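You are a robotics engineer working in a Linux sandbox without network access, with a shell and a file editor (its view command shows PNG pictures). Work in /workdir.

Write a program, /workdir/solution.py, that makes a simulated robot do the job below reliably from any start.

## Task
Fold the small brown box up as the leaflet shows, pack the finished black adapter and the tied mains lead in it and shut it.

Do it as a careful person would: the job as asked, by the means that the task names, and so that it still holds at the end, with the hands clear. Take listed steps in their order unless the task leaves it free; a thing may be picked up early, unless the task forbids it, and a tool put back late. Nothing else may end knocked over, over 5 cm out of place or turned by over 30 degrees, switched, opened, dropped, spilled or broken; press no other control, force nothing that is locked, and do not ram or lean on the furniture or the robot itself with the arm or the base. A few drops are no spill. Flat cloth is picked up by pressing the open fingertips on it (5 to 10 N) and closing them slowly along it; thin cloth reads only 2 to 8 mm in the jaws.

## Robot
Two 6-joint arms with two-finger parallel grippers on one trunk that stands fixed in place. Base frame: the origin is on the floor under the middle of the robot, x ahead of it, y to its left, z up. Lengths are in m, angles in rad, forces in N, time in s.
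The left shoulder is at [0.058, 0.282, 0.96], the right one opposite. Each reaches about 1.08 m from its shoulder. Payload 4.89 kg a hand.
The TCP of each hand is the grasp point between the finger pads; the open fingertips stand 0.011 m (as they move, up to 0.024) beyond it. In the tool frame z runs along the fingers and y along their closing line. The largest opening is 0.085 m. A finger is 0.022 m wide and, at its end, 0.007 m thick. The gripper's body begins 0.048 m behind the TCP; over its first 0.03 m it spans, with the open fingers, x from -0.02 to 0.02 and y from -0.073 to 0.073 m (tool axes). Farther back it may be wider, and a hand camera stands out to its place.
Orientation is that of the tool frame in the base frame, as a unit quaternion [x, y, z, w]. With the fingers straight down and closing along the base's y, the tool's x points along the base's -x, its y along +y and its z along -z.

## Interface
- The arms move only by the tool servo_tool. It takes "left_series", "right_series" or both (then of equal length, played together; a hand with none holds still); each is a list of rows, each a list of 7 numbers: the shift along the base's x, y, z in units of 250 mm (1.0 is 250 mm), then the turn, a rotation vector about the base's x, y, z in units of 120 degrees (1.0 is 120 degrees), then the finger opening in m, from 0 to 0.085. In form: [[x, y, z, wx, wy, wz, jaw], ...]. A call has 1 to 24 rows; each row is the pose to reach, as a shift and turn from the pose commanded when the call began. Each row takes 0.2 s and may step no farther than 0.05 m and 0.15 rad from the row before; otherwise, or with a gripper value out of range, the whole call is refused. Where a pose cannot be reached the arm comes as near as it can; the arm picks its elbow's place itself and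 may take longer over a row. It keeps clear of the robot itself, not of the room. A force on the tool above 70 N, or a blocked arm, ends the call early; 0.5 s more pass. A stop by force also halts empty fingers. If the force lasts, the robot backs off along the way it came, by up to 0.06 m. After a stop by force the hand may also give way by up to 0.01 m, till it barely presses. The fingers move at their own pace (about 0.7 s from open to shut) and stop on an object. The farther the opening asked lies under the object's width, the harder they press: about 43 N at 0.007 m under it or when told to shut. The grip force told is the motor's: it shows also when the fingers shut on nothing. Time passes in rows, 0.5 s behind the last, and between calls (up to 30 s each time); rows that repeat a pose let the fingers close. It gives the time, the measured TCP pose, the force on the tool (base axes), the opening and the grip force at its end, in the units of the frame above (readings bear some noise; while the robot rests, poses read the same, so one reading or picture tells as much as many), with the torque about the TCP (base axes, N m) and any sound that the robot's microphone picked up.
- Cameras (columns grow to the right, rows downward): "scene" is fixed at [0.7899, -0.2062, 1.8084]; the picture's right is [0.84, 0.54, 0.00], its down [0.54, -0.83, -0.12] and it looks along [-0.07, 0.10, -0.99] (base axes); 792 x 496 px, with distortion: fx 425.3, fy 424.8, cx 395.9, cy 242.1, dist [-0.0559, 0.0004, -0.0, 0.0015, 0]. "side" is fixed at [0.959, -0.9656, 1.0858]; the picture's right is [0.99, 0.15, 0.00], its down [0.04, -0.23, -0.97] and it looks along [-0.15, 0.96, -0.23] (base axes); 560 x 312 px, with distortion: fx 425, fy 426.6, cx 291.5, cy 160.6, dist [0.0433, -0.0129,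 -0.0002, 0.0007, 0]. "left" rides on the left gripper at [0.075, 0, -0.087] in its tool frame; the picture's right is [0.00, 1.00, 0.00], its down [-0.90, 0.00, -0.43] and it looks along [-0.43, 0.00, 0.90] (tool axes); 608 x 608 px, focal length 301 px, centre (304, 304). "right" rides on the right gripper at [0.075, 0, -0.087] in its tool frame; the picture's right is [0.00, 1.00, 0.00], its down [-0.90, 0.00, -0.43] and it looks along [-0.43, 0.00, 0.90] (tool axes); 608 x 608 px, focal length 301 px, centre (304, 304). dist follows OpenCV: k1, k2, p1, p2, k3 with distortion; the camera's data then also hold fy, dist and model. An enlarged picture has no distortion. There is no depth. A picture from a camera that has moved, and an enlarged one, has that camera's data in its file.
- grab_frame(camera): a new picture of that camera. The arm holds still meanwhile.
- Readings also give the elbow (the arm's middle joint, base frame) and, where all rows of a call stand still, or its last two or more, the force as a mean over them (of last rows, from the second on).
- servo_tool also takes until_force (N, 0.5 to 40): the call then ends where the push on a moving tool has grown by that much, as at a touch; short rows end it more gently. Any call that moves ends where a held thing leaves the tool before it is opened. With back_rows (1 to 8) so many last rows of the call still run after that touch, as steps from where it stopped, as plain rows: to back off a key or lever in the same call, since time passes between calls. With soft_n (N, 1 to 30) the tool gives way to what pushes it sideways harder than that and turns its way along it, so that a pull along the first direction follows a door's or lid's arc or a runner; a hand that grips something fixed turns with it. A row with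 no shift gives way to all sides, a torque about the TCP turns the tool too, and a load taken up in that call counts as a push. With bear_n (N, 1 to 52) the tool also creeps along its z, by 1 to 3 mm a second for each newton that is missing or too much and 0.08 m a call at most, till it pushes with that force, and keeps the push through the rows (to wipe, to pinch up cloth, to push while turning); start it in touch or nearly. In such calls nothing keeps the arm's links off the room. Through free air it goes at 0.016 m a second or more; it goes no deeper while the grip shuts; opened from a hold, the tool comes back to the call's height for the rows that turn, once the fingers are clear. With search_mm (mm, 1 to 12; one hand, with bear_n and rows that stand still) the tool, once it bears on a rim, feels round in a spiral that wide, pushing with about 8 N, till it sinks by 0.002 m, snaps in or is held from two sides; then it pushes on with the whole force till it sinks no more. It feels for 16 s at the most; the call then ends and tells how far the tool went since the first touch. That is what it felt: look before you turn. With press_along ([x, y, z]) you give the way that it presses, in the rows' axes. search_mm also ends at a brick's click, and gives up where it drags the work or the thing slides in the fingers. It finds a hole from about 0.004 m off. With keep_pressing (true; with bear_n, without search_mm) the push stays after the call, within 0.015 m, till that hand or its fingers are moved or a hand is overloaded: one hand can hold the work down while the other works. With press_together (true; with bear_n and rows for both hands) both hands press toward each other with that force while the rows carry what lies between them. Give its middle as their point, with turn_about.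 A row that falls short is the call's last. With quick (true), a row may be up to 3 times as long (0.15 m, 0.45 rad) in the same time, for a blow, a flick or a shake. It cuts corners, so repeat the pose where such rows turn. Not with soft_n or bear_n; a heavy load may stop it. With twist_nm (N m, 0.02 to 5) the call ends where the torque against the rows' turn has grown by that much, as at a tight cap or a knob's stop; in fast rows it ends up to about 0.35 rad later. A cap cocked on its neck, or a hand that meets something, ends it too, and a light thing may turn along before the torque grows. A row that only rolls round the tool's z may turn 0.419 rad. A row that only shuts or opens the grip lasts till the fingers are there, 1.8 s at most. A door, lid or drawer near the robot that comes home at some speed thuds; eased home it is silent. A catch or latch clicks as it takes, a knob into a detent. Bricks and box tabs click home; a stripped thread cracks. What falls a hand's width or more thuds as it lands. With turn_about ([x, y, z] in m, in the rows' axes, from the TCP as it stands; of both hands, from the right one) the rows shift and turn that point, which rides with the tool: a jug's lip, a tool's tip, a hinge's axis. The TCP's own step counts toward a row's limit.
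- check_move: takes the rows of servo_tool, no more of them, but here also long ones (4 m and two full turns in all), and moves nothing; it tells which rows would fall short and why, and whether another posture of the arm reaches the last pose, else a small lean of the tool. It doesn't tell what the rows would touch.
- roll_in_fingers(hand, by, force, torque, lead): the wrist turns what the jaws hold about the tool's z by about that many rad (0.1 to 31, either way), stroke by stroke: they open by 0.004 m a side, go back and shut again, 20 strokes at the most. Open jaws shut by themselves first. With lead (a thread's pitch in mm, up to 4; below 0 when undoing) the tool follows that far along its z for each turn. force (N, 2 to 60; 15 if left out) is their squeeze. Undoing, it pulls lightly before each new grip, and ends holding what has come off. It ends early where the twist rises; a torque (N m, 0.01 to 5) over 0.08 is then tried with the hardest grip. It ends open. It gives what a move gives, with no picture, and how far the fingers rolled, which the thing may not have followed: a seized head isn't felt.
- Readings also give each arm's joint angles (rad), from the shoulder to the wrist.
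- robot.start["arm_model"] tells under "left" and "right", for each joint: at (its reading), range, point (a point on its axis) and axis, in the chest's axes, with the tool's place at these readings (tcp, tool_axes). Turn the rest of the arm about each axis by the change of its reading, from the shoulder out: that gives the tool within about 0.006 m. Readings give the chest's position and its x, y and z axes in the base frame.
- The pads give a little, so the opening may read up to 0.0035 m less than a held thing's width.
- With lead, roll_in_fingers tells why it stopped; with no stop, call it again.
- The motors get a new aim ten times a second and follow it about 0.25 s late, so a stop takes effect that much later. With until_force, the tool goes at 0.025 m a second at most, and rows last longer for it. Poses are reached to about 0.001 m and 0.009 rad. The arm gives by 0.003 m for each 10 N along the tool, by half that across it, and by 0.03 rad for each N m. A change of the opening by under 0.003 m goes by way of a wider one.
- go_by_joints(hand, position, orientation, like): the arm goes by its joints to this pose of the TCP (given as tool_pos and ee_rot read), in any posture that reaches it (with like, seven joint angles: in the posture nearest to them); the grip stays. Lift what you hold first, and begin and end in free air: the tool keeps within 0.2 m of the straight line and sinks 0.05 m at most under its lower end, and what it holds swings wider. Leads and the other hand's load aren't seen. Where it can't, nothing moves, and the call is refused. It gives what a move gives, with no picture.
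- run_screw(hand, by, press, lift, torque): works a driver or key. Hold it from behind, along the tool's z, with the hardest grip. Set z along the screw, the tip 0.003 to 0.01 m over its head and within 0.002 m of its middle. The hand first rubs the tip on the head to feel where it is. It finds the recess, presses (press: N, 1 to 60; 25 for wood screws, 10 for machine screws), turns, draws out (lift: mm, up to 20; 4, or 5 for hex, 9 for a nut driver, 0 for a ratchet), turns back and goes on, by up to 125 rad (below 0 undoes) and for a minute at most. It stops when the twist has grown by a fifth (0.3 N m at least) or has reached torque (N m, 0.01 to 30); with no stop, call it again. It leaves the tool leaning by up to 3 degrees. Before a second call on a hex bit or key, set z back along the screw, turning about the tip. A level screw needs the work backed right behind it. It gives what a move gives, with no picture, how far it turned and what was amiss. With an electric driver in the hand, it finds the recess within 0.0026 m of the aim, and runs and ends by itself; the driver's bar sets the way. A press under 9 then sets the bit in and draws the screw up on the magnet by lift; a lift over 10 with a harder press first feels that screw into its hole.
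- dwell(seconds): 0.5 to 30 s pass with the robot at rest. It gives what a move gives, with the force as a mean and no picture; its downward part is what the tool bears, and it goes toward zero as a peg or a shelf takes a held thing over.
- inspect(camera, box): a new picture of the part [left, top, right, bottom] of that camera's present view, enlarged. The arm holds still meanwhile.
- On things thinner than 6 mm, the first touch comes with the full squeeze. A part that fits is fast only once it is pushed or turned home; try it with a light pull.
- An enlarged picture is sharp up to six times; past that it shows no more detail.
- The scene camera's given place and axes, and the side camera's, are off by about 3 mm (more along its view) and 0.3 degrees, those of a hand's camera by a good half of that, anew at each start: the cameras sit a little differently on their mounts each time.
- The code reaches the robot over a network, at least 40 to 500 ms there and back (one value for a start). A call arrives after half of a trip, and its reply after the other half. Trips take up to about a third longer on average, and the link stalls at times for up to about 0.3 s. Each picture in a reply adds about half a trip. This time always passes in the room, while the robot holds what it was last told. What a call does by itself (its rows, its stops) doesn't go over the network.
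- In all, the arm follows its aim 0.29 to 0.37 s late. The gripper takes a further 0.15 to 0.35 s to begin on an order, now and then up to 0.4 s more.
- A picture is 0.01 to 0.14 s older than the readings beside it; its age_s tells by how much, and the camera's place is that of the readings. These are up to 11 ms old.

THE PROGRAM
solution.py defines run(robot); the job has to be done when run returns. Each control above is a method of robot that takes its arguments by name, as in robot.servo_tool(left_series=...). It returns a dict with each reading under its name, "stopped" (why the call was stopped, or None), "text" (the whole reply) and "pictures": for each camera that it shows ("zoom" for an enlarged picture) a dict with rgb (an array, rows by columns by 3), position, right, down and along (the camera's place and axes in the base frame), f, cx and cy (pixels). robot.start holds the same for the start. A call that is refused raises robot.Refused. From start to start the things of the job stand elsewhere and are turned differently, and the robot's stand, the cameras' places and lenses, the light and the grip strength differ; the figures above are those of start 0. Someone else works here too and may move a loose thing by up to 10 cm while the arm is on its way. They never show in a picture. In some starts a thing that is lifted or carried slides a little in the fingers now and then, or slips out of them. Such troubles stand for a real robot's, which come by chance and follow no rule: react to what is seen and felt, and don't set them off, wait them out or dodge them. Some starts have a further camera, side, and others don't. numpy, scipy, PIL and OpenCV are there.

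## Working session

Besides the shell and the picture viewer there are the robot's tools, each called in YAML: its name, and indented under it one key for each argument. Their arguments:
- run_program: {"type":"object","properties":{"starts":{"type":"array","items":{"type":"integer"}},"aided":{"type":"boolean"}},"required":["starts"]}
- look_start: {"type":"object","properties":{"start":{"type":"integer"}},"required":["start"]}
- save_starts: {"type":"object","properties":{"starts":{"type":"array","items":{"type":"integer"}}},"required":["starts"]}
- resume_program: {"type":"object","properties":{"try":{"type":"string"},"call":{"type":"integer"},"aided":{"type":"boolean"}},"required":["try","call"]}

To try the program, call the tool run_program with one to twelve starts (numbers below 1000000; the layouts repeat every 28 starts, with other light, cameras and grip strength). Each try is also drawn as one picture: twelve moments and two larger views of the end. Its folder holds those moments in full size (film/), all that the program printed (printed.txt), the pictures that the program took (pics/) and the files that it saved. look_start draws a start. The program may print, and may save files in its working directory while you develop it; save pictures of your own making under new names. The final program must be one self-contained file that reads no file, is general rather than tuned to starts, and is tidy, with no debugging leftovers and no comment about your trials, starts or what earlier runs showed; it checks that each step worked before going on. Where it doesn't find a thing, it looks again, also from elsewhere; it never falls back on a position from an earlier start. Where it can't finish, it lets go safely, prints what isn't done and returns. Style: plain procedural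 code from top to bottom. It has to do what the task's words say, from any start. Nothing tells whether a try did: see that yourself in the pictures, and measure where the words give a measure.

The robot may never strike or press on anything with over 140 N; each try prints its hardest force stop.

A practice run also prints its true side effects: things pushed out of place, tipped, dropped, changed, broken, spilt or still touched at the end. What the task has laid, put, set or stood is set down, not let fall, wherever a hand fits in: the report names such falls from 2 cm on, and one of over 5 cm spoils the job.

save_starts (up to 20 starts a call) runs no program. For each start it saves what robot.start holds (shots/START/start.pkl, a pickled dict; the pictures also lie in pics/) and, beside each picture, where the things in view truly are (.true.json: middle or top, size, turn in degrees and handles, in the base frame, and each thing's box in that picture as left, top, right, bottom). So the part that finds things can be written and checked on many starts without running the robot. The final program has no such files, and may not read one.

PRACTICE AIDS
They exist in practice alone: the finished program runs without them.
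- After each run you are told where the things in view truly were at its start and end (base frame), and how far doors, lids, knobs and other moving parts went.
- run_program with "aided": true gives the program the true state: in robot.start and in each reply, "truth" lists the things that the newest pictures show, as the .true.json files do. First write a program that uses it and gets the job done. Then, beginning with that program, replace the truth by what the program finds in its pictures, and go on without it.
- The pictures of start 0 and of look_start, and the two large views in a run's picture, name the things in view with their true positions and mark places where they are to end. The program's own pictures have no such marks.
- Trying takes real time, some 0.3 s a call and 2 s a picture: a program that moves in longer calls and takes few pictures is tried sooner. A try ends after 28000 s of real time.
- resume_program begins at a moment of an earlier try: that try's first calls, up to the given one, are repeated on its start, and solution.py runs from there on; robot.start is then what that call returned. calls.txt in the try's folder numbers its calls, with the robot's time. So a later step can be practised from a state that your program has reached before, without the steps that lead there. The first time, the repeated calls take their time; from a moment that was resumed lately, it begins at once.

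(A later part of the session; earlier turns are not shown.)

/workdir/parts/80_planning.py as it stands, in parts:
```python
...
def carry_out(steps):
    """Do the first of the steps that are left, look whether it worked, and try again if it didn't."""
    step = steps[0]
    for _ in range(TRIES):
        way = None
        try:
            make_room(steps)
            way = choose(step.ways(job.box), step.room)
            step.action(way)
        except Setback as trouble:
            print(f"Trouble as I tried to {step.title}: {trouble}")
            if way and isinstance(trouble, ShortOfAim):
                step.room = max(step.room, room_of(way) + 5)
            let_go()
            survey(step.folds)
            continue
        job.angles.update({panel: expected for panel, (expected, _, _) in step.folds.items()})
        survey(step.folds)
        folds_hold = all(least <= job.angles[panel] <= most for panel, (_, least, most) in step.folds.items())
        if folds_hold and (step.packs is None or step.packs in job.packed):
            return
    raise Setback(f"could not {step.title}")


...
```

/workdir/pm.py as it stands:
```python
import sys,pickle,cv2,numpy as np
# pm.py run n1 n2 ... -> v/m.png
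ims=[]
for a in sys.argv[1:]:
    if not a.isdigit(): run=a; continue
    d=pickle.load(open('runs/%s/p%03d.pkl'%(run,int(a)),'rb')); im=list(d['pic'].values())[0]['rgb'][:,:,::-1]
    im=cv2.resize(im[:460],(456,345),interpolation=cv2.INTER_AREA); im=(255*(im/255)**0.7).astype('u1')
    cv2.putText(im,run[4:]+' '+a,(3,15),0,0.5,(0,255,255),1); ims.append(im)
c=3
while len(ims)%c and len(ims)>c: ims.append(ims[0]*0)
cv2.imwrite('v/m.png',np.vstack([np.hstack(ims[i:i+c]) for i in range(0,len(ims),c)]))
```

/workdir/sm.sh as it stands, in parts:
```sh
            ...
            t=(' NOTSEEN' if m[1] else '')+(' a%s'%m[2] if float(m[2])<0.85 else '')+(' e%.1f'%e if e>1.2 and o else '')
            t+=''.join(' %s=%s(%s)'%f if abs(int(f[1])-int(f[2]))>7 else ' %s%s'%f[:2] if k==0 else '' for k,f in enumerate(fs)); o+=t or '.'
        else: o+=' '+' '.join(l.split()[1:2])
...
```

run_program:
  starts: [14,19,22,27,8,0,9,5]
  aided: true

```text
start 14: the program ran to its end; ended at 1447 s after 571 calls; force stops 0; side effects: mains lead was dropped, not set down; tied mains lead was let fall 16 cm into its place; picture: runs/044_start14/film.png
truly, at the start (base frame, m): small brown box middle [0.5, -0.029, 0.741], turned -3.0 degrees; finished black adapter middle [0.645, -0.331, 0.764], turned 110.0 degrees; small brown box inside top [0.5, -0.028, 0.742], turned -3.0 degrees; tied mains lead middle [0.649, 0.309, 0.754], turned 113.0 degrees; small brown box right lid wing middle [0.612, 0.146, 0.741], turned to 0.0 degrees (shut 90.0, open 0.0); small brown box lid flap middle [0.512, 0.23, 0.741], turned to -0.0 degrees (shut 90.0, open 0.0); leaflet middle [0.786, 0.003, 0.883], turned -91.0 degrees; small brown box lid middle [0.508,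 0.148, 0.741], turned to -0.0 degrees (shut 90.0, open 0.0); small brown box right back ear middle [0.618, 0.055, 0.741], turned to 0.0 degrees (shut 90.0, open 0.0); white adapter cover middle [0.668, -0.56, 0.749], turned 1.0 degrees; white adapter cover middle [0.574, -0.568, 0.749], turned -2.0 degrees; small brown box inner wall middle [0.493, -0.179, 0.741], turned to -0.0 degrees (shut 90.0, open 0.0); small brown box back wall middle [0.504, 0.061, 0.741], turned to -0.0 degrees (shut 90.0, open 0.0); small brown box right front ear middle [0.609, -0.123, 0.741], turned to -0.0 degrees (shut 90.0, open 0.0); small brown box wall top middle [0.494, -0.149, 0.741], turned to -0.0 degrees (shut 90.0, open 0.0); white adapter cover middle [0.48, -0.562, 0.749], turned 3.0 degrees
truly, at the end (base frame, m): small brown box middle [0.512, 0.002, 0.741], turned -5.0 degrees; finished black adapter middle [0.511, -0.012, 0.765], turned -92.0 degrees; small brown box inside top [0.512, 0.003, 0.742], turned -5.0 degrees; tied mains lead middle [0.573, 0.14, 0.756], turned -66.0 degrees; small brown box right lid wing middle [0.614, 0.174, 0.761], turned to 75.7 degrees (shut 90.0, open 0.0); small brown box right back ear middle [0.573, 0.057, 0.768], turned to 88.9 degrees (shut 90.0, open 0.0); small brown box lid middle [0.527, 0.178, 0.741], turned to -0.0 degrees (shut 90.0, open 0.0); small brown box back wall middle [0.519, 0.092, 0.741], turned to -0.0 degrees (shut 90.0, open 0.0); small brown box lid flap middle [0.532, 0.243, 0.764], turned to 72.8 degrees (shut 90.0, open 0.0); small brown box left back ear middle [0.46, 0.066, 0.769], turned to 89.4 degrees (shut 90.0, open 0.0); small brown box right side middle [0.597, -0.005, 0.769], turned to 91.3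 degrees (shut 90.0, open 0.0); small brown box left lid wing middle [0.445, 0.188, 0.762], turned to 91.7 degrees (shut 90.0, open 0.0); small brown box wall top middle [0.507, -0.058, 0.797], turned to 89.2 degrees (shut 90.0, open 0.0); small brown box left side middle [0.426, 0.009, 0.769], turned to 89.1 degrees (shut 90.0, open 0.0); leaflet middle [0.786, 0.003, 0.883], turned -91.0 degrees; small brown box right front ear middle [0.563, -0.063, 0.768], turned to 89.6 degrees (shut 90.0, open 0.0)
truly, parts that move: small brown box right lid wing turns from 90 (shut) to 0 (open) degrees: 0 at the start, 0 to 155.9 on the way, 75.7 at the end; small brown box lid flap turns from 90 (shut) to 0 (open) degrees: -0 at the start, -0 to 124.1 on the way, 72.8 at the end; small brown box lid turns from 90 (shut) to 0 (open) degrees: -0 at the start, -0.7 to 14.7 on the way, -0 at the end; small brown box right back ear turns from 90 (shut) to 0 (open) degrees: 0 at the start, -68.3 to 149.4 on the way, 88.9 at the end; small brown box inner wall turns from 90 (shut) to 0 (open) degrees: -0 at the start, -0 to 104.8 on the way, 90.1 at the end; small brown box back wall turns from 90 (shut) to 0 (open) degrees: -0 at the start, -0.2 to 90.4 on the way, -0 at the end; small brown box right front ear turns from 90 (shut) to 0 (open) degrees: -0 at the start, -68.3 to 150.1 on the way, 89.6 at the end; small brown box wall top turns from 90 (shut) to 0 (open) degrees: -0 at the start, -0 to 101.9 on the way, 89.2 at the end

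start 19: the program ran to its end; ended at 1042 s after 373 calls; force stops 0; side effects: none; picture: runs/044_start19/film.png
truly, at the start (base frame, m): small brown box middle [0.635, -0.093, 0.741], turned 53.0 degrees; finished black adapter middle [0.813, -0.332, 0.764], turned 111.0 degrees; small brown box inside top [0.634, -0.092, 0.742], turned 53.0 degrees; tied mains lead middle [0.4, 0.196, 0.754], turned 92.0 degrees; leaflet middle [0.764, 0.202, 0.883], turned -43.0 degrees; small brown box right lid wing middle [0.555, 0.098, 0.741], turned to 0.0 degrees (shut 90.0, open 0.0); small brown box lid flap middle [0.429, 0.064, 0.741], turned to -0.0 degrees (shut 90.0, open 0.0); small brown box right back ear middle [0.633, 0.051, 0.741], turned to 0.0 degrees (shut 90.0, open 0.0); line lamp switch rocker middle [0.767, 0.343, 1.193], turned to 7.0 degrees (shut -7.0, open 7.0); small brown box lid middle [0.494, 0.014, 0.741], turned to -0.0 degrees (shut 90.0, open 0.0); small brown box left side middle [0.565, -0.184, 0.741], turned to -0.0 degrees (shut 90.0, open 0.0); small brown box left front ear middle [0.636, -0.237, 0.741], turned to -0.0 degrees (shut 90.0, open 0.0); small brown box back wall middle [0.563, -0.038, 0.741], turned to -0.0 degrees (shut 90.0, open 0.0); small brown box left back ear middle [0.495, -0.129, 0.741], turned to 0.0 degrees (shut 90.0, open 0.0); small brown box right side middle [0.704, -0.002, 0.741], turned to -0.0 degrees (shut 90.0, open 0.0); small brown box left lid wing middle [0.429, -0.066, 0.741], turned to 0.0 degrees (shut 90.0, open 0.0)
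truly, at the end (base frame, m): small brown box middle [0.674, -0.075, 0.741], turned 44.0 degrees; finished black adapter middle [0.685, -0.085, 0.771], turned 136.0 degrees; small brown box inside top [0.673, -0.074, 0.742], turned 44.0 degrees; tied mains lead middle [0.648, -0.047, 0.756], turned 44.0 degrees; small brown box wall top middle [0.716, -0.118, 0.797], turned to 87.5 degrees (shut 90.0, open 0.0); small brown box lid flap middle [0.711, -0.113, 0.789], turned to 93.5 degrees (shut 90.0, open 0.0); small brown box lid middle [0.669, -0.07, 0.805], turned to 84.6 degrees (shut 90.0, open 0.0); line lamp switch rocker middle [0.767, 0.343, 1.193], turned to 7.0 degrees (shut -7.0, open 7.0); small brown box front wall middle [0.718, -0.12, 0.769], turned to 89.5 degrees (shut 90.0, open 0.0); small brown box inner wall middle [0.714, -0.116, 0.769], turned to 91.7 degrees (shut 90.0, open 0.0); small brown box right front ear middle [0.756, -0.079, 0.768], turned to 89.6 degrees (shut 90.0, open 0.0); small brown box left front ear middle [0.676, -0.157, 0.768], turned to 89.6 degrees (shut 90.0, open 0.0); leaflet middle [0.764, 0.202, 0.883], turned -43.0 degrees; small brown box right lid wing middle [0.732, -0.018, 0.785], turned to 92.6 degrees (shut 90.0, open 0.0); small brown box left lid wing middle [0.616, -0.132, 0.785], turned to 92.9 degrees (shut 90.0, open 0.0); small brown box right side middle [0.735, -0.015, 0.769], turned to 91.1 degrees (shut 90.0, open 0.0)
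truly, parts that move: small brown box right lid wing turns from 90 (shut) to 0 (open) degrees: 0 at the start, 0 to 155.2 on the way, 92.6 at the end; small brown box lid flap turns from 90 (shut) to 0 (open) degrees: -0 at the start, -0 to 124.1 on the way, 93.5 at the end; small brown box right back ear turns from 90 (shut) to 0 (open) degrees: 0 at the start, -68.4 to 149.5 on the way, 89.6 at the end; line lamp switch rocker turns from -7 (shut) to 7 (open) degrees: 7 at the start, 7 to 7 on the way, 7 at the end; small brown box lid turns from 90 (shut) to 0 (open) degrees: -0 at the start, -0.7 to 86.1 on the way, 84.6 at the end; small brown box left side turns from 90 (shut) to 0 (open) degrees: -0 at the start, -0 to 161 on the way, 91.3 at the end; small brown box left front ear turns from 90 (shut) to 0 (open) degrees: -0 at the start, -71.5 to 150.8 on the way, 89.6 at the end; small brown box back wall turns from 90 (shut) to 0 (open) degrees: -0 at the start, -0.6 to 90.5 on the way, 87.4 at the end

start 22: the program ran to its end; ended at 1186 s after 466 calls; force stops 0; side effects: mains lead was dropped, not set down; tied mains lead was let fall 10 cm into its place; picture: runs/044_start22/film.png
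truly, at the start (base frame, m): small brown box middle [0.711, -0.068, 0.741], turned 74.0 degrees; finished black adapter middle [0.953, -0.16, 0.764], turned -179.0 degrees; small brown box inside top [0.71, -0.068, 0.742], turned 74.0 degrees; tied mains lead middle [0.381, 0.196, 0.754], turned 143.0 degrees; line lamp switch rocker middle [0.767, 0.343, 1.193], turned to 7.0 degrees (shut -7.0, open 7.0); leaflet middle [0.76, 0.217, 0.883], turned -41.0 degrees; small brown box left back ear middle [0.595, -0.154, 0.741], turned to 0.0 degrees (shut 90.0, open 0.0); small brown box left side middle [0.68, -0.178, 0.741], turned to -0.0 degrees (shut 90.0, open 0.0); small brown box left lid wing middle [0.51, -0.119, 0.741], turned to 0.0 degrees (shut 90.0, open 0.0); small brown box right back ear middle [0.656, 0.065, 0.741], turned to 0.0 degrees (shut 90.0, open 0.0); small brown box left front ear middle [0.766, -0.202, 0.741], turned to -0.0 degrees (shut 90.0, open 0.0); small brown box back wall middle [0.624, -0.044, 0.741], turned to -0.0 degrees (shut 90.0, open 0.0); small brown box right lid wing middle [0.566, 0.08, 0.741], turned to 0.0 degrees (shut 90.0, open 0.0); small brown box right side middle [0.742, 0.041, 0.741], turned to -0.0 degrees (shut 90.0, open 0.0); small brown box lid middle [0.541, -0.021, 0.741], turned to -0.0 degrees (shut 90.0, open 0.0); small brown box front wall middle [0.798, -0.093, 0.741], turned to -0.0 degrees (shut 90.0, open 0.0)
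truly, at the end (base frame, m): small brown box middle [0.708, -0.13, 0.741], turned 36.0 degrees; finished black adapter middle [0.718, -0.161, 0.771], turned -45.0 degrees; small brown box inside top [0.707, -0.129, 0.742], turned 36.0 degrees; tied mains lead middle [0.683, -0.094, 0.756], turned 36.0 degrees; small brown box wall top middle [0.743, -0.179, 0.797], turned to 87.6 degrees (shut 90.0, open 0.0); small brown box inner wall middle [0.741, -0.177, 0.769], turned to 91.7 degrees (shut 90.0, open 0.0); small brown box front wall middle [0.744, -0.181, 0.769], turned to 89.5 degrees (shut 90.0, open 0.0); small brown box right front ear middle [0.788, -0.147, 0.768], turned to 89.6 degrees (shut 90.0, open 0.0); small brown box left front ear middle [0.697, -0.212, 0.768], turned to 89.6 degrees (shut 90.0, open 0.0); small brown box right side middle [0.777, -0.081, 0.769], turned to 91.3 degrees (shut 90.0, open 0.0); small brown box left side middle [0.638, -0.18, 0.769], turned to 90.7 degrees (shut 90.0, open 0.0); small brown box right back ear middle [0.718, -0.048, 0.768], turned to 88.3 degrees (shut 90.0, open 0.0); small brown box left back ear middle [0.627, -0.113, 0.768], turned to 87.3 degrees (shut 90.0, open 0.0); small brown box back wall middle [0.657, -0.059, 0.753], turned to 25.4 degrees (shut 90.0, open 0.0); small brown box right lid wing middle [0.682, 0.047, 0.81], turned to 91.8 degrees (shut 90.0, open 0.0); small brown box lid middle [0.612, 0.005, 0.79], turned to -0.2 degrees (shut 90.0, open 0.0)
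truly, parts that move: line lamp switch rocker turns from -7 (shut) to 7 (open) degrees: 7 at the start, 7 to 7 on the way, 7 at the end; small brown box left back ear turns from 90 (shut) to 0 (open) degrees: 0 at the start, -71.5 to 150.1 on the way, 87.3 at the end; small brown box left side turns from 90 (shut) to 0 (open) degrees: -0 at the start, -0 to 161 on the way, 90.7 at the end; small brown box left lid wing turns from 90 (shut) to 0 (open) degrees: 0 at the start, 0 to 155.5 on the way, 92.8 at the end; small brown box right back ear turns from 90 (shut) to 0 (open) degrees: 0 at the start, -69.7 to 150.1 on the way, 88.3 at the end; small brown box left front ear turns from 90 (shut) to 0 (open) degrees: -0 at the start, -71.5 to 149.8 on the way, 89.6 at the end; small brown box back wall turns from 90 (shut) to 0 (open) degrees: -0 at the start, -1.1 to 90.4 on the way, 25.4 at the end; small brown box right lid wing turns from 90 (shut) to 0 (open) degrees: 0 at the start, 0 to 154.1 on the way, 91.8 at the end

start 27: the program ran to its end; ended at 872 s after 307 calls; force stops 0; side effects: none; picture: runs/044_start27/film.png
truly, at the start (base frame, m): small brown box middle [0.703, 0.116, 0.741], turned 41.0 degrees; finished black adapter middle [0.972, -0.035, 0.764], turned 167.0 degrees; small brown box inside top [0.702, 0.117, 0.742], turned 41.0 degrees; tied mains lead middle [0.363, 0.252, 0.754], turned -18.0 degrees; line lamp switch rocker middle [0.767, 0.484, 1.193], turned to 7.0 degrees (shut -7.0, open 7.0); leaflet middle [0.85, 0.279, 0.883], turned -47.0 degrees; small brown box right lid wing middle [0.662, 0.32, 0.741], turned to 0.0 degrees (shut 90.0, open 0.0); small brown box right back ear middle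 [0.73, 0.258, 0.741], turned to 0.0 degrees (shut 90.0, open 0.0); small brown box lid middle [0.587, 0.249, 0.741], turned to -0.0 degrees (shut 90.0, open 0.0); small brown box lid flap middle [0.532, 0.311, 0.741], turned to -0.0 degrees (shut 90.0, open 0.0); small brown box back wall middle [0.644, 0.184, 0.741], turned to -0.0 degrees (shut 90.0, open 0.0); small brown box right side middle [0.789, 0.191, 0.741], turned to -0.0 degrees (shut 90.0, open 0.0); small brown box left front ear middle [0.676, -0.026, 0.741], turned to -0.0 degrees (shut 90.0, open 0.0); small brown box left lid wing middle [0.507, 0.184, 0.741], turned to 0.0 degrees (shut 90.0, open 0.0); small brown box left side middle [0.617, 0.041, 0.741], turned to -0.0 degrees (shut 90.0, open 0.0); small brown box right front ear middle [0.847, 0.124, 0.741], turned to -0.0 degrees (shut 90.0, open 0.0)
truly, at the end (base frame, m): small brown box middle [0.71, 0.005, 0.741], turned 38.0 degrees; finished black adapter middle [0.723, -0.005, 0.771], turned 140.0 degrees; small brown box inside top [0.709, 0.006, 0.742], turned 38.0 degrees; tied mains lead middle [0.363, 0.252, 0.754], turned -18.0 degrees; small brown box lid flap middle [0.577, 0.174, 0.84], turned to 71.8 degrees (shut 90.0, open 0.0); small brown box wall top middle [0.747, -0.042, 0.797], turned to 88.7 degrees (shut 90.0, open 0.0); small brown box inner wall middle [0.745, -0.04, 0.769], turned to 90.5 degrees (shut 90.0, open 0.0); small brown box front wall middle [0.748, -0.044, 0.769], turned to 89.5 degrees (shut 90.0, open 0.0); small brown box right front ear middle [0.791, -0.007, 0.768], turned to 89.6 degrees (shut 90.0, open 0.0); small brown box left front ear middle [0.702, -0.077, 0.768], turned to 89.6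 degrees (shut 90.0, open 0.0); small brown box right side middle [0.777, 0.058, 0.769], turned to 91.2 degrees (shut 90.0, open 0.0); line lamp switch rocker middle [0.767, 0.484, 1.193], turned to 7.0 degrees (shut -7.0, open 7.0); small brown box right lid wing middle [0.675, 0.18, 0.811], turned to 94.2 degrees (shut 90.0, open 0.0); small brown box left side middle [0.642, -0.047, 0.769], turned to 91.1 degrees (shut 90.0, open 0.0); small brown box right back ear middle [0.717, 0.087, 0.768], turned to 89.0 degrees (shut 90.0, open 0.0); small brown box left back ear middle [0.628, 0.018, 0.768], turned to 89.3 degrees (shut 90.0, open 0.0)
truly, parts that move: line lamp switch rocker turns from -7 (shut) to 7 (open) degrees: 7 at the start, 7 to 7 on the way, 7 at the end; small brown box right lid wing turns from 90 (shut) to 0 (open) degrees: 0 at the start, 0 to 157.8 on the way, 94.2 at the end; small brown box right back ear turns from 90 (shut) to 0 (open) degrees: 0 at the start, -69.5 to 149.6 on the way, 89 at the end; small brown box lid turns from 90 (shut) to 0 (open) degrees: -0 at the start, -1.6 to 14.4 on the way, -0.4 at the end; small brown box lid flap turns from 90 (shut) to 0 (open) degrees: -0 at the start, -0 to 124.3 on the way, 71.8 at the end; small brown box back wall turns from 90 (shut) to 0 (open) degrees: -0 at the start, -0.8 to 90.4 on the way, 26.2 at the end; small brown box right side turns from 90 (shut) to 0 (open) degrees: -0 at the start, -0 to 160.5 on the way, 91.2 at the end; small brown box left front ear turns from 90 (shut) to 0 (open) degrees: -0 at the start, -69.4 to 150.5 on the way, 89.6 at the end

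start 8: the program ran to its end; ended at 938 s after 348 calls; force stops 0; side effects: mains lead was dropped, not set down; tied mains lead was let fall 13 cm into its place; picture: runs/044_start8/film.png
truly, at the start (base frame, m): small brown box middle [0.439, -0.484, 0.741], turned 32.0 degrees; finished black adapter middle [0.532, -0.769, 0.764], turned -90.0 degrees; small brown box inside top [0.438, -0.483, 0.742], turned 32.0 degrees; tied mains lead middle [0.372, -0.047, 0.754], turned 168.0 degrees; small brown box right lid wing middle [0.432, -0.276, 0.741], turned to 0.0 degrees (shut 90.0, open 0.0); white adapter cover middle [0.38, -1.012, 0.749], turned 3.0 degrees; small brown box lid flap middle [0.302, -0.264, 0.741], turned to -0.0 degrees (shut 90.0, open 0.0); white adapter cover middle [0.474, -1.018, 0.749], turned -2.0 degrees; small brown box right back ear middle [0.488, -0.348, 0.741], turned to 0.0 degrees (shut 90.0, open 0.0); small brown box lid middle [0.346, -0.334, 0.741], turned to -0.0 degrees (shut 90.0, open 0.0); white adapter cover middle [0.568, -1.01, 0.749], turned 1.0 degrees; line lamp switch rocker middle [0.785, -0.25, 1.193], turned to 7.0 degrees (shut -7.0, open 7.0); small brown box back wall middle [0.391, -0.407, 0.741], turned to -0.0 degrees (shut 90.0, open 0.0); small brown box left front ear middle [0.389, -0.619, 0.741], turned to -0.0 degrees (shut 90.0, open 0.0); white coiled lead middle [0.331, -1.176, 0.745], turned -175.0 degrees; small brown box right side middle [0.536, -0.424, 0.741], turned to -0.0 degrees (shut 90.0, open 0.0)
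truly, at the end (base frame, m): small brown box middle [0.427, -0.353, 0.741], turned -2.0 degrees; finished black adapter middle [0.429, -0.371, 0.771], turned 88.0 degrees; small brown box inside top [0.427, -0.352, 0.742], turned -2.0 degrees; tied mains lead middle [0.431, -0.312, 0.756], turned -3.0 degrees; small brown box lid middle [0.427, -0.346, 0.806], turned to 83.6 degrees (shut 90.0, open 0.0); small brown box right back ear middle [0.486, -0.295, 0.769], turned to 89.5 degrees (shut 90.0, open 0.0); small brown box back wall middle [0.429, -0.29, 0.769], turned to 87.3 degrees (shut 90.0, open 0.0); line lamp switch rocker middle [0.785, -0.25, 1.193], turned to 7.0 degrees (shut -7.0, open 7.0); small brown box right lid wing middle [0.509, -0.356, 0.786], turned to 91.4 degrees (shut 90.0, open 0.0); small brown box left back ear middle [0.373, -0.291, 0.768], turned to 89.6 degrees (shut 90.0, open 0.0); small brown box right side middle [0.513, -0.356, 0.769], turned to 89.4 degrees (shut 90.0, open 0.0); small brown box left lid wing middle [0.346, -0.35, 0.786], turned to 93.3 degrees (shut 90.0, open 0.0); small brown box wall top middle [0.425, -0.413, 0.797], turned to 92.1 degrees (shut 90.0, open 0.0); small brown box lid flap middle [0.425, -0.406, 0.791], turned to 94.0 degrees (shut 90.0, open 0.0); small brown box left side middle [0.342, -0.35, 0.769], turned to 91.2 degrees (shut 90.0, open 0.0); leaflet middle [0.686, -0.44, 0.883], turned -90.0 degrees
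truly, parts that move: small brown box right lid wing turns from 90 (shut) to 0 (open) degrees: 0 at the start, 0 to 153.5 on the way, 91.4 at the end; small brown box lid flap turns from 90 (shut) to 0 (open) degrees: -0 at the start, -0 to 123.9 on the way, 94 at the end; small brown box right back ear turns from 90 (shut) to 0 (open) degrees: 0 at the start, -70.2 to 149.1 on the way, 89.5 at the end; small brown box lid turns from 90 (shut) to 0 (open) degrees: -0 at the start, -0.7 to 86.2 on the way, 83.6 at the end; line lamp switch rocker turns from -7 (shut) to 7 (open) degrees: 7 at the start, 7 to 7 on the way, 7 at the end; small brown box back wall turns from 90 (shut) to 0 (open) degrees: -0 at the start, -0.8 to 90.5 on the way, 87.3 at the end; small brown box left front ear turns from 90 (shut) to 0 (open) degrees: -0 at the start, -71.5 to 150.4 on the way, 89.6 at the end; small brown box right side turns from 90 (shut) to 0 (open) degrees: -0 at the start, -0 to 160.7 on the way, 89.4 at the end

start 0: the program ran to its end; ended at 858 s after 336 calls; force stops 0; side effects: mains lead was dropped, not set down; tied mains lead was let fall 9 cm into its place; picture: runs/044_start0/film.png
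truly, at the start (base frame, m): small brown box middle [0.701, -0.053, 0.741], turned -113.0 degrees; finished black adapter middle [1.051, -0.259, 0.764], turned 167.0 degrees; small brown box inside top [0.702, -0.054, 0.742], turned -113.0 degrees; tied mains lead middle [0.632, 0.242, 0.754], turned 117.0 degrees; line lamp switch rocker middle [0.873, 0.307, 1.193], turned to 7.0 degrees (shut -7.0, open 7.0); small brown box left front ear middle [0.664, 0.086, 0.741], turned to -0.0 degrees (shut 90.0, open 0.0); leaflet middle [0.93, 0.113, 0.883], turned -44.0 degrees; small brown box left side middle [0.746, 0.052, 0.741], turned to -0.0 degrees (shut 90.0, open 0.0); small brown box left back ear middle [0.828, 0.016, 0.741], turned to 0.0 degrees (shut 90.0, open 0.0); small brown box right back ear middle [0.739, -0.193, 0.741], turned to 0.0 degrees (shut 90.0, open 0.0); small brown box inner wall middle [0.563, 0.006, 0.741], turned to -0.0 degrees (shut 90.0, open 0.0); small brown box wall top middle [0.59, -0.006, 0.741], turned to -0.0 degrees (shut 90.0, open 0.0); small brown box front wall middle [0.618, -0.018, 0.741], turned to -0.0 degrees (shut 90.0, open 0.0); small brown box right lid wing middle [0.826, -0.219, 0.741], turned to 0.0 degrees (shut 90.0, open 0.0); small brown box right side middle [0.656, -0.158, 0.741], turned to -0.0 degrees (shut 90.0, open 0.0); small brown box right front ear middle [0.575, -0.123, 0.741], turned to -0.0 degrees (shut 90.0, open 0.0)
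truly, at the end (base frame, m): small brown box middle [0.619, 0.119, 0.741], turned -158.0 degrees; finished black adapter middle [0.609, 0.132, 0.765], turned 108.0 degrees; small brown box inside top [0.62, 0.118, 0.742], turned -158.0 degrees; tied mains lead middle [0.617, 0.087, 0.756], turned -164.0 degrees; small brown box wall top middle [0.597, 0.175, 0.797], turned to 87.1 degrees (shut 90.0, open 0.0); small brown box right back ear middle [0.59, 0.043, 0.768], turned to 89.5 degrees (shut 90.0, open 0.0); small brown box right side middle [0.54, 0.087, 0.769], turned to 91.3 degrees (shut 90.0, open 0.0); small brown box right lid wing middle [0.601, -0.057, 0.813], turned to 90.9 degrees (shut 90.0, open 0.0); small brown box inner wall middle [0.598, 0.172, 0.77], turned to 92.1 degrees (shut 90.0, open 0.0); small brown box right front ear middle [0.545, 0.154, 0.768], turned to 89.6 degrees (shut 90.0, open 0.0); small brown box front wall middle [0.596, 0.177, 0.769], turned to 89.5 degrees (shut 90.0, open 0.0); small brown box left back ear middle [0.694, 0.084, 0.768], turned to 88.1 degrees (shut 90.0, open 0.0); small brown box back wall middle [0.652, 0.038, 0.754], turned to 27.2 degrees (shut 90.0, open 0.0); small brown box lid middle [0.68, -0.033, 0.793], turned to 0.1 degrees (shut 90.0, open 0.0); small brown box left side middle [0.699, 0.151, 0.769], turned to 91.1 degrees (shut 90.0, open 0.0); small brown box lid flap middle [0.698, -0.078, 0.844], turned to 71.9 degrees (shut 90.0, open 0.0)
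truly, parts that move: line lamp switch rocker turns from -7 (shut) to 7 (open) degrees: 7 at the start, 7 to 7 on the way, 7 at the end; small brown box left front ear turns from 90 (shut) to 0 (open) degrees: -0 at the start, -68.6 to 150.4 on the way, 89.6 at the end; small brown box left side turns from 90 (shut) to 0 (open) degrees: -0 at the start, -0 to 160.2 on the way, 91.1 at the end; small brown box left back ear turns from 90 (shut) to 0 (open) degrees: 0 at the start, -68.5 to 150.5 on the way, 88.1 at the end; small brown box right back ear turns from 90 (shut) to 0 (open) degrees: 0 at the start, -70.4 to 149.9 on the way, 89.5 at the end; small brown box inner wall turns from 90 (shut) to 0 (open) degrees: -0 at the start, -0 to 106 on the way, 92.1 at the end; small brown box wall top turns from 90 (shut) to 0 (open) degrees: -0 at the start, -0.1 to 102.3 on the way, 87.1 at the end; small brown box front wall turns from 90 (shut) to 0 (open) degrees: -0 at the start, -1.3 to 90.5 on the way, 89.5 at the end

start 9: the program ran to its end; ended at 790 s after 258 calls; force stops 0; side effects: finished adapter was dropped, not set down; finished black adapter was let fall 17 cm into its place; picture: runs/044_start9/film.png
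truly, at the start (base frame, m): small brown box middle [0.56, -0.099, 0.741], turned -126.0 degrees; finished black adapter middle [1.005, -0.345, 0.764], turned 34.0 degrees; small brown box inside top [0.561, -0.1, 0.742], turned -126.0 degrees; tied mains lead middle [0.482, 0.213, 0.754], turned -124.0 degrees; small brown box right lid wing middle [0.644, -0.289, 0.741], turned to 0.0 degrees (shut 90.0, open 0.0); small brown box left front ear middle [0.555, 0.045, 0.741], turned to -0.0 degrees (shut 90.0, open 0.0); small brown box right back ear middle [0.564, -0.244, 0.741], turned to 0.0 degrees (shut 90.0, open 0.0); small brown box lid middle [0.702, -0.203, 0.741], turned to -0.0 degrees (shut 90.0, open 0.0); small brown box lid flap middle [0.769, -0.252, 0.741], turned to -0.0 degrees (shut 90.0, open 0.0); small brown box left side middle [0.627, -0.007, 0.741], turned to -0.0 degrees (shut 90.0, open 0.0); small brown box back wall middle [0.632, -0.152, 0.741], turned to -0.0 degrees (shut 90.0, open 0.0); leaflet middle [0.879, 0.032, 0.883], turned -45.0 degrees; small brown box right side middle [0.492, -0.191, 0.741], turned to -0.0 degrees (shut 90.0, open 0.0); small brown box left back ear middle [0.699, -0.06, 0.741], turned to 0.0 degrees (shut 90.0, open 0.0); small brown box wall top middle [0.462, -0.028, 0.741], turned to -0.0 degrees (shut 90.0, open 0.0); small brown box inner wall middle [0.438, -0.01, 0.741], turned to -0.0 degrees (shut 90.0, open 0.0)
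truly, at the end (base frame, m): small brown box middle [0.618, -0.071, 0.77], turned -133.0 degrees; finished black adapter middle [0.726, -0.119, 0.766], turned 124.0 degrees; small brown box inside top [0.619, -0.072, 0.77], turned -133.0 degrees; tied mains lead middle [0.482, 0.213, 0.754], turned -124.0 degrees; small brown box wall top middle [0.598, -0.052, 0.847], turned to 87.3 degrees (shut 90.0, open 0.0); small brown box left front ear middle [0.626, -0.002, 0.822], turned to 89.6 degrees (shut 90.0, open 0.0); small brown box front wall middle [0.587, -0.042, 0.824], turned to 89.5 degrees (shut 90.0, open 0.0); small brown box inner wall middle [0.591, -0.045, 0.822], turned to 91.9 degrees (shut 90.0, open 0.0); leaflet middle [0.879, 0.032, 0.883], turned -45.0 degrees; small brown box left side middle [0.686, -0.017, 0.795], turned to 91.3 degrees (shut 90.0, open 0.0); small brown box right front ear middle [0.55, -0.085, 0.822], turned to 89.6 degrees (shut 90.0, open 0.0); small brown box left lid wing middle [0.802, -0.127, 0.762], turned to 87.0 degrees (shut 90.0, open 0.0); small brown box left back ear middle [0.705, -0.074, 0.766], turned to 88.4 degrees (shut 90.0, open 0.0); small brown box lid flap middle [0.791, -0.23, 0.764], turned to 72.7 degrees (shut 90.0, open 0.0); small brown box lid middle [0.743, -0.186, 0.741], turned to -0.0 degrees (shut 90.0, open 0.0); small brown box right side middle [0.57, -0.142, 0.795], turned to 91.2 degrees (shut 90.0, open 0.0)
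truly, parts that move: small brown box right lid wing turns from 90 (shut) to 0 (open) degrees: 0 at the start, 0 to 154.9 on the way, 92.3 at the end; small brown box left front ear turns from 90 (shut) to 0 (open) degrees: -0 at the start, -71.5 to 149.5 on the way, 89.6 at the end; small brown box right back ear turns from 90 (shut) to 0 (open) degrees: 0 at the start, -68.1 to 149.9 on the way, 88.5 at the end; small brown box lid turns from 90 (shut) to 0 (open) degrees: -0 at the start, -0.7 to 14.9 on the way, -0 at the end; small brown box lid flap turns from 90 (shut) to 0 (open) degrees: -0 at the start, -0 to 125.6 on the way, 72.7 at the end; small brown box left side turns from 90 (shut) to 0 (open) degrees: -0 at the start, -0 to 161 on the way, 91.3 at the end; small brown box back wall turns from 90 (shut) to 0 (open) degrees: -0 at the start, -0.4 to 90.4 on the way, 27.6 at the end; small brown box right side turns from 90 (shut) to 0 (open) degrees: -0 at the start, -0 to 160.1 on the way, 91.2 at the end

start 5: the program ran to its end; ended at 1222 s after 486 calls; force stops 0; side effects: mains lead was dropped, not set down; tied mains lead was let fall 14 cm into its place; picture: runs/044_start5/film.png
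truly, at the start (base frame, m): small brown box middle [0.7, 0.018, 0.741], turned 45.0 degrees; finished black adapter middle [0.912, -0.262, 0.764], turned -82.0 degrees; small brown box inside top [0.699, 0.019, 0.742], turned 45.0 degrees; tied mains lead middle [0.445, 0.191, 0.754], turned -110.0 degrees; leaflet middle [0.824, 0.254, 0.883], turned -48.0 degrees; small brown box right lid wing middle [0.647, 0.218, 0.741], turned to 0.0 degrees (shut 90.0, open 0.0); line lamp switch rocker middle [0.838, 0.343, 1.193], turned to 7.0 degrees (shut -7.0, open 7.0); small brown box lid flap middle [0.518, 0.202, 0.741], turned to -0.0 degrees (shut 90.0, open 0.0); small brown box lid middle [0.576, 0.143, 0.741], turned to -0.0 degrees (shut 90.0, open 0.0); small brown box left front ear middle [0.682, -0.126, 0.741], turned to -0.0 degrees (shut 90.0, open 0.0); small brown box right back ear middle [0.718, 0.161, 0.741], turned to 0.0 degrees (shut 90.0, open 0.0); small brown box back wall middle [0.636, 0.082, 0.741], turned to -0.0 degrees (shut 90.0, open 0.0); small brown box inner wall middle [0.806, -0.089, 0.741], turned to -0.0 degrees (shut 90.0, open 0.0); small brown box left lid wing middle [0.5, 0.073, 0.741], turned to 0.0 degrees (shut 90.0, open 0.0); small brown box wall top middle [0.785, -0.068, 0.741], turned to -0.0 degrees (shut 90.0, open 0.0); small brown box left side middle [0.619, -0.063, 0.741], turned to -0.0 degrees (shut 90.0, open 0.0)
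truly, at the end (base frame, m): small brown box middle [0.907, -0.225, 0.741], turned 57.0 degrees; finished black adapter middle [0.919, -0.257, 0.771], turned 146.0 degrees; small brown box inside top [0.906, -0.225, 0.742], turned 57.0 degrees; tied mains lead middle [0.844, -0.154, 0.756], turned 50.0 degrees; small brown box wall top middle [0.957, -0.259, 0.797], turned to 87.8 degrees (shut 90.0, open 0.0); small brown box inner wall middle [0.955, -0.257, 0.769], turned to 91.5 degrees (shut 90.0, open 0.0); small brown box front wall middle [0.959, -0.26, 0.769], turned to 89.5 degrees (shut 90.0, open 0.0); small brown box right front ear middle [0.989, -0.211, 0.769], turned to 89.6 degrees (shut 90.0, open 0.0); small brown box right side middle [0.955, -0.153, 0.769], turned to 89.1 degrees (shut 90.0, open 0.0); small brown box right back ear middle [0.886, -0.143, 0.769], turned to 83.6 degrees (shut 90.0, open 0.0); small brown box left front ear middle [0.926, -0.305, 0.768], turned to 89.6 degrees (shut 90.0, open 0.0); small brown box left back ear middle [0.826, -0.239, 0.768], turned to 88.3 degrees (shut 90.0, open 0.0); small brown box left side middle [0.86, -0.297, 0.769], turned to 91.3 degrees (shut 90.0, open 0.0); small brown box back wall middle [0.832, -0.176, 0.741], turned to -0.0 degrees (shut 90.0, open 0.0); small brown box right lid wing middle [0.802, -0.058, 0.762], turned to 91.6 degrees (shut 90.0, open 0.0); small brown box lid middle [0.76, -0.128, 0.741], turned to -0.0 degrees (shut 90.0, open 0.0)
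truly, parts that move: small brown box right lid wing turns from 90 (shut) to 0 (open) degrees: 0 at the start, 0 to 154.5 on the way, 91.6 at the end; line lamp switch rocker turns from -7 (shut) to 7 (open) degrees: 7 at the start, 7 to 7 on the way, 7 at the end; small brown box lid flap turns from 90 (shut) to 0 (open) degrees: -0 at the start, -0 to 125.6 on the way, 71.5 at the end; small brown box lid turns from 90 (shut) to 0 (open) degrees: -0 at the start, -2.3 to 14 on the way, -0 at the end; small brown box left front ear turns from 90 (shut) to 0 (open) degrees: -0 at the start, -71 to 150.1 on the way, 89.6 at the end; small brown box right back ear turns from 90 (shut) to 0 (open) degrees: 0 at the start, -71.3 to 149.7 on the way, 83.6 at the end; small brown box back wall turns from 90 (shut) to 0 (open) degrees: -0 at the start, -0.1 to 90.4 on the way, -0 at the end; small brown box inner wall turns from 90 (shut) to 0 (open) degrees: -0 at the start, -0 to 104.8 on the way, 91.5 at the end
```

```bash
cd /workdir && sed -i 's/if abs(int(f\[1\])-int(f\[2\]))>7 else/if abs(int(f[1])-int(f[2]))>7 and f[0] not in("WT","IW") else/; s/if k==0 else/if k==0 and f[0] not in("WT","IW") else/' sm.sh; ./sm.sh 044 150 | sed 's/^.*FW90;\?//; s/Trouble as I tried to//'
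```

```text
23:43:04
== 044_start0
 Cl+[-1 -1 -2] T lead [-295 -207 -114]. B slid to [200 180 156]. BW32; BW1; LW93; e1.9 RW91; e2.1 FL74; a0.84 e2.1 BW27; a0.83 e2.3 Ca+[-2 1 -5]
   ! 244 676 set_down>travel  l [-58.6 -93.2 329. ] F[-0.2 0.5 -1.3] j85.0 r [-94.1 345.5 46.9] F[-0.4 1.2 -1.4] j0.2  stopped in row 8 (right hand): 
P  pack the adapter: stopped in row 8 (right hand): the held thing left the tool; the commanded pose is now the measured one
 a0.81 e2.5 Ca+[-1 -1 -2] T adapter [10 4 0] a0.79 e2.3 Ca+[-3 -0 -2] Ca+[-2 1 -3] B lane True [-0 -16 -3] a0.80 e2.5; Cl+[-1 -1 -1]
DROP lead [  3.   1. 105.] -3
P  pack the lead: DROPPED [11 43 16] yaw -2 tilt 90 BW 27.3
 a0.83 e2.3 Cl+[-3 0 -2] Cl+[-3 -1 -2]
P  pack the lead: the fingers did not close on the lead
 a0.81 e2.4 Cl-
P  pack the lead: the lead is no longer where it was
 a0.84 e2.1 Cl+[ -0 -58 -174] Cl-
P  pack the lead: the lead is no longer where it was
 a0.78 e3.3 Cl+[ 1 -46 -5] Cl-
P  pack the lead: the lead is no longer where it was
 e2.0 Cl+[ 0 -59 -177]
P Stopped: could not pack the lead. Not done: pack the lead, shut the lid.
== 044_start14
 BW33; BW1; LW92; RW92; FL73; BW28; Ca+[-1 0 -3]
   ! 225 632 set_down>travel  l [ 48.3 273.7 330. ] F[ 0. -0.6 -0.8] j84.7 r [ 108.2 -225.6 47.7] F[-0.3 -0.4 0.2] j0.0  stopped in row 9 (right hand)
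P  pack the adapter: stopped in row 9 (right hand): the held thing left the tool; the commanded pose is now the measured one
. Ca+[-2 0 -3] T adapter [10 4 0]. Ca+[-2 -1 -3] Ca+[-1 -1 0] B lane True [ 1 -16 3].; Cl+[0 -1 -1]
DROP lead [ 54. 176. 178.] 18
P  pack the lead: DROPPED [ 49 143 16] yaw -61 tilt 178 BW -0.0
 a0.72 BW=-0(23) RW=76(90) Cl- Cl- Cl- Cl- Cl- B slid to [166 31 -4] BW-0 Cl- Cl- Cl- Cl- Cl-
P  pack the lead: the lead was not found
. Cl- Cl- Cl- Cl- Cl- B slid to [166 30 -4] BW-0 Cl- Cl- Cl- Cl- Cl-
P  pack the lead: the lead was not found
. Cl- Cl- Cl- Cl- Cl- B slid to [166 29 -4] BW-0 Cl- Cl- Cl- Cl- Cl-
P  pack the lead: the lead was not found
. Cl- Cl- Cl- Cl- Cl- B slid to [165 29 -5] BW-0 Cl- Cl- Cl- Cl- Cl-
P  pack the lead: the lead was not found
. Cl- Cl- Cl- Cl- Cl-
P Stopped: could not pack the lead. Not done: pack the lead, shut the lid.
== 044_start19
 BW33; e1.7 BW2; LW=0(10) e1.8 LW93; B slid to [170 -0 -0]. RW93; FL73; Cl+[1 -0 1] T lead [-11 427 45]. BW28; Ca+[-2 0 -4]
DROP adapter [ 10. -90. 105.] -11
P  pack the adapter: DROPPED [ 61 -191 29] yaw -106 tilt 90 BW 27.6
. Ca+[-15 2 143] Ca+[-15 2 145] T adapter [10 4 -0]. Ca+[-14 0 176] Ca+[-15 0 -6] B lane False [20 -17 -4]. Ca+[-22 2 -177] Ca+[-15 0 -9] B lane True [15 -15 -6].; Cl+[-1 -1 -0]
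DROP lead [ -9.  92. 158.] -1
   ! 330 929 set_down>set_jaw  l [ -9.3 94.3 169.4] F[ 0.1 -0.4 0.3] j85.0 BW=-0 heard: thud
P  pack the lead: DROPPED [-17 94 16] yaw 2 tilt 0 BW -0.0
 a0.77 BW=-0(17) RW=93(104) Cl+[-2 -1 -0] T lead [7 37 0] a0.78 BW=4(21) RW=93(106) Cl+[-1 -0 0] B lane True [0 39 -0] a0.78 BW=4(21) RW=93(107); BW87 RW=93(107);
P The box is folded, packed and shut.
== 044_start22
 e1.3 BW33; e2.2 BW2; e1.3 LW93; e1.9 RW92; e1.4 FL74; BW27; e1.7 Ca+[-1 3 -5]
DROP adapter [ 14. -86. 105.] 0
P  pack the adapter: DROPPED [ 2 -94 29] yaw 176 tilt 90 BW 25.9
. Ca- Ca- Ca- Ca- B slid to [160 -114 -13] e1.4 BW26 Ca+[-18 0 30] Ca+[-18 2 171] Ca+[-19 -3 -180] Ca+[-18 -0 28] Ca+[-17 2 169]
P  pack the adapter: the adapter keeps changing its place
 e1.4 B slid to [171 -55 -12] BW26 Ca+[-19 -5 -177] Ca+[-18 0 -149] Ca+[-15 -4 10] Ca+[-18 0 167]
P  pack the adapter: the adapter keeps changing its place
. Ca+[-16 -8 -147] Ca+[-15 -4 10] Ca+[-18 -1 170] Ca+[-19 -5 -172]
P  pack the adapter: the adapter keeps changing its place
. Ca+[-18 0 -148] Ca+[-15 -4 9] Ca+[-18 -1 171] T adapter [10 4 -0]. Ca+[-6 2 158] Ca+[-0 -0 -20] B lane True [-13 -11 0].; Cl+[-1 -1 -1]
DROP lead [  8.  45. 114.] 0
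   ! 379 1014 set_down>set_jaw  l [ 8.6 48.7 126.1] F[ 0.4 -0.1 0.3] j84.9 RB=88 heard: thud
P  pack the lead: DROPPED [ 2 44 16] yaw 1 tilt 0 BW 25.9
 e1.3 Cl+[-25 -45 2] Cl+[-25 -58 -1]
   ! 394 1045 take_to>pick_up  r [-12.4 -15.3 59.4] F[0.7 0.9 0.3] j0.2  stopped in row 4 (right hand): the held thing left the tool; the commanded po
P  pack the lead: the fingers did not close on the lead
. Cl+[-25 -42 2] Cl+[-15 -59 2] Cl+[-25 -58 2]
P  pack the lead: the fingers did not close on the lead
   ! 411 1074 let_go>draw_back  r [-14.6 -16.5 68.7] F[ 0. -0.4 -0.3] j0.0  stopped in row 3 (right hand): the held thing left the tool; the commanded
 e1.5 Cl+[-23 -43 2] Cl+[-24 -58 -1]
P  pack the lead: the fingers did not close on the lead
   ! 424 1098 let_go>draw_back  r [-12.5 -15.6 65.9] F[ 0.1 -0.3 -0.1] j0.0  stopped in row 3 (right hand): the held thing left the tool; the commande
 e1.4 Cl+[-2 -1 -2] Cl+[-23 -49 4] Cl+[-22 -63 -2]
P  pack the lead: the fingers did not close on the lead
   ! 441 1135 let_go>draw_back  r [-11. -20. 66.5] F[-0.5 0.8 0.2] j0.0  stopped in row 3 (right hand): the held thing left the tool; the commanded po
. Cl- Cl- Cl+[-3 -77 180]
P Stopped: could not pack the lead. Not done: pack the lead, shut the lid.
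== 044_start27
 BW33; e1.6 BW2; LW92; RW94; FL73; BW28; e1.3 Ca+[-1 -1 -1]
DROP adapter [ 15. -56. 105.] -11
P  pack the adapter: DROPPED [ 8 -2 31] yaw 167 tilt 90 BW 26.6
 e1.7 Ca+[-15 -2 -155] Ca+[-15 -2 -153] Ca+[-15 0 -175] B lane False [-0 -15 14] e2.0 Ca+[-21 -1 -165]
P  pack the adapter: the adapter met something on its way down
. Ca+[-20 -1 -163]
P  pack the adapter: the adapter met something on its way down
. Ca+[-21 -1 -162]
P  pack the adapter: the adapter met something on its way down
.
P Stopped: could not pack the adapter. Not done: pack the adapter, pack the lead, shut the lid.
== 044_start5
 BW32; BW1; LW93; RW92; FL74; BW28; Ca+[-2 1 -2]
DROP adapter [-17. -82. 105.] 17
P  pack the adapter: DROPPED [ -48 -100 28] yaw 142 tilt 90 BW 28.1
 a0.80 Ca+[-17 -2 50] B slid to [171 55 -11] BW28 Ca+[-13 -4 -150] Ca+[-18 -3 -172] Ca+[-16 -10 -132] Ca+[-19 -2 -172]
P  pack the adapter: the adapter keeps changing its place
. Ca+[-18 -8 -146] Ca+[-19 -4 -171] Ca+[-18 -8 -151] T adapter [9 4 0]. Ca+[ -7 3 -175] Ca+[ 1 -0 -25] B lane True [-9 -15 -0].; Cl+[-1 0 0]
DROP lead [ 25.  93. 160.] -6
P  pack the lead: DROPPED [18 71 21] yaw 2 tilt 50 BW 3.5
 BW=4(21) FL=72(62) LB=100(91) Cl- Cl- Cl- Cl+[3 4 3] Cl-
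P  pack the lead: the lead is no longer where it was
 BW=4(15) Cl- Cl- Cl- Cl- Cl- B slid to [171 55 -11] BW4 Cl- Cl- Cl+[3 5 3] Cl+[5 4 3] T lead [ 83 -166 11] BW0 Cl-
P  pack the lead: the lead is no longer where it was
. Cl+[-13 -107 -176] Cl+[-13 -117 -176]
P  pack the lead: the fingers did not close on the lead
. Cl+[-12 -107 -179] Cl-
P  pack the lead: the lead is no longer where it was
. Cl+[-11 -120 -179]
P Stopped: could not pack the lead. Not done: pack the lead, shut the lid.
== 044_start8
 BW32; BW2; LW93; RW92; FL73; BW29; Ca+[-1 -1 0]
DROP adapter [-18. -74. 105.] 7
P  pack the adapter: DROPPED [ -54 -178 29] yaw -152 tilt 90 BW 27.2
. Ca+[-16 2 134] Ca+[-19 5 149] T adapter [10 4 0]. Ca+[-16 0 171] Ca+[-17 0 171] B lane True [-1 -18 -9].; Cl+[-0 0 0]
DROP lead [ 21.  87. 152.] 9
P  pack the lead: DROPPED [ 6 82 17] yaw 6 tilt 2 BW 2.3
 a0.80 BW=2(24) FL=72(81) Cl+[-1 -0 0] T lead [7 37 0] BW=3(15) LID=-0(-12) FL=72(81) Cl+[-1 0 0] B lane True [4 41 -1] LID=-0(-13); BW=12(2) LID=-0(17) FL=74(66) e1.6 BW87;
P The box is folded, packed and shut.
== 044_start9
 BW33; BW0; LW92; RW92; a0.84 FL74; e1.3 BW29;. Ca+[-1 -0 -2]
DROP adapter [-33. 126. 180.] 17
   ! 239 748 set_down>set_jaw  r [-33.1 126.2 193.2] F[ 0.8 -0.4 0.2] j84.9 BW=28 LW=87 heard: thud
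P  pack the adapter: DROPPED [-42 122 26] yaw -11 tilt 0 BW 27.6
 NOTSEEN a0.34 e10.3 NOTSEEN a0.31 e10.3 NOTSEEN a0.45 e10.3 NOTSEEN a0.26 e10.3 NOTSEEN a0.24 e10.3
P Stopped: the box was not found. Not done: pack the adapter, pack the lead, shut the lid.
```

```bash
cd /workdir && for s in 14 5 22 0; do echo $s $(awk '/DROP /{printf " D"} /look_closely pic/{printf " %s",$2}' runs/044_start$s/log.txt | cut -c1-200); done
```

```text
14 221 232 247 255 261 D 276 282 288 294 300 311 317 323 329 335 343 349 355 361 367 378 384 390 396 402 410 416 422 428 434 445 451 457 463 469 477 483 489 495 501 512 518 524 530 536 544 550 556 562 5
5 19 122 246 D 263 276 278 280 282 290 292 294 308 315 320 D 337 345 353 360 363 373 381 389 397 405 418 426 433 435 449 458 460 471 474 483
22 231 D 252 260 268 276 289 292 294 296 299 316 318 320 322 330 332 334 336 345 347 349 362 369 374 D 389 391 402 404 406 417 419 431 434 436 448 456 463
0 129 240 251 264 270 275 D 289 291 302 311 313 322 324 333
```

```bash
cd /workdir && python3 pm.py 044_start14 273 276 044_start5 363 044_start22 292 294 374 && grep " 27[2-6] " runs/044_start14/log.txt | cut -c1-100
```

```text
   . 97 274 take_places>lower_until_touch TOUCH r [ -0.2 -44.7 4.2] F[-0.5 1.1 2.2] j0.0  
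   . 98 276 turn_ear>take_places  r [ -0.1 -44.8 3.6] F[-4.7 0.8 20.3] j0.0  
   . 272 753 look_from>travel  l [ 47.8 275.3 329.9] F[ 0.1 -0.1 -0.1] j85.0 r [ 75.7 -165.1 329.8] 
   . 273 survey>look_from pic left 
   . 274 survey>look_from pic right 
   . 275 760 hover_and_look>travel  l [ 53.7 131.4 140.7] F[0.3 1.2 0. ] j85.0 r [ 75.1 -164.8 329.7
   . 276 f>look_closely pic left 
```

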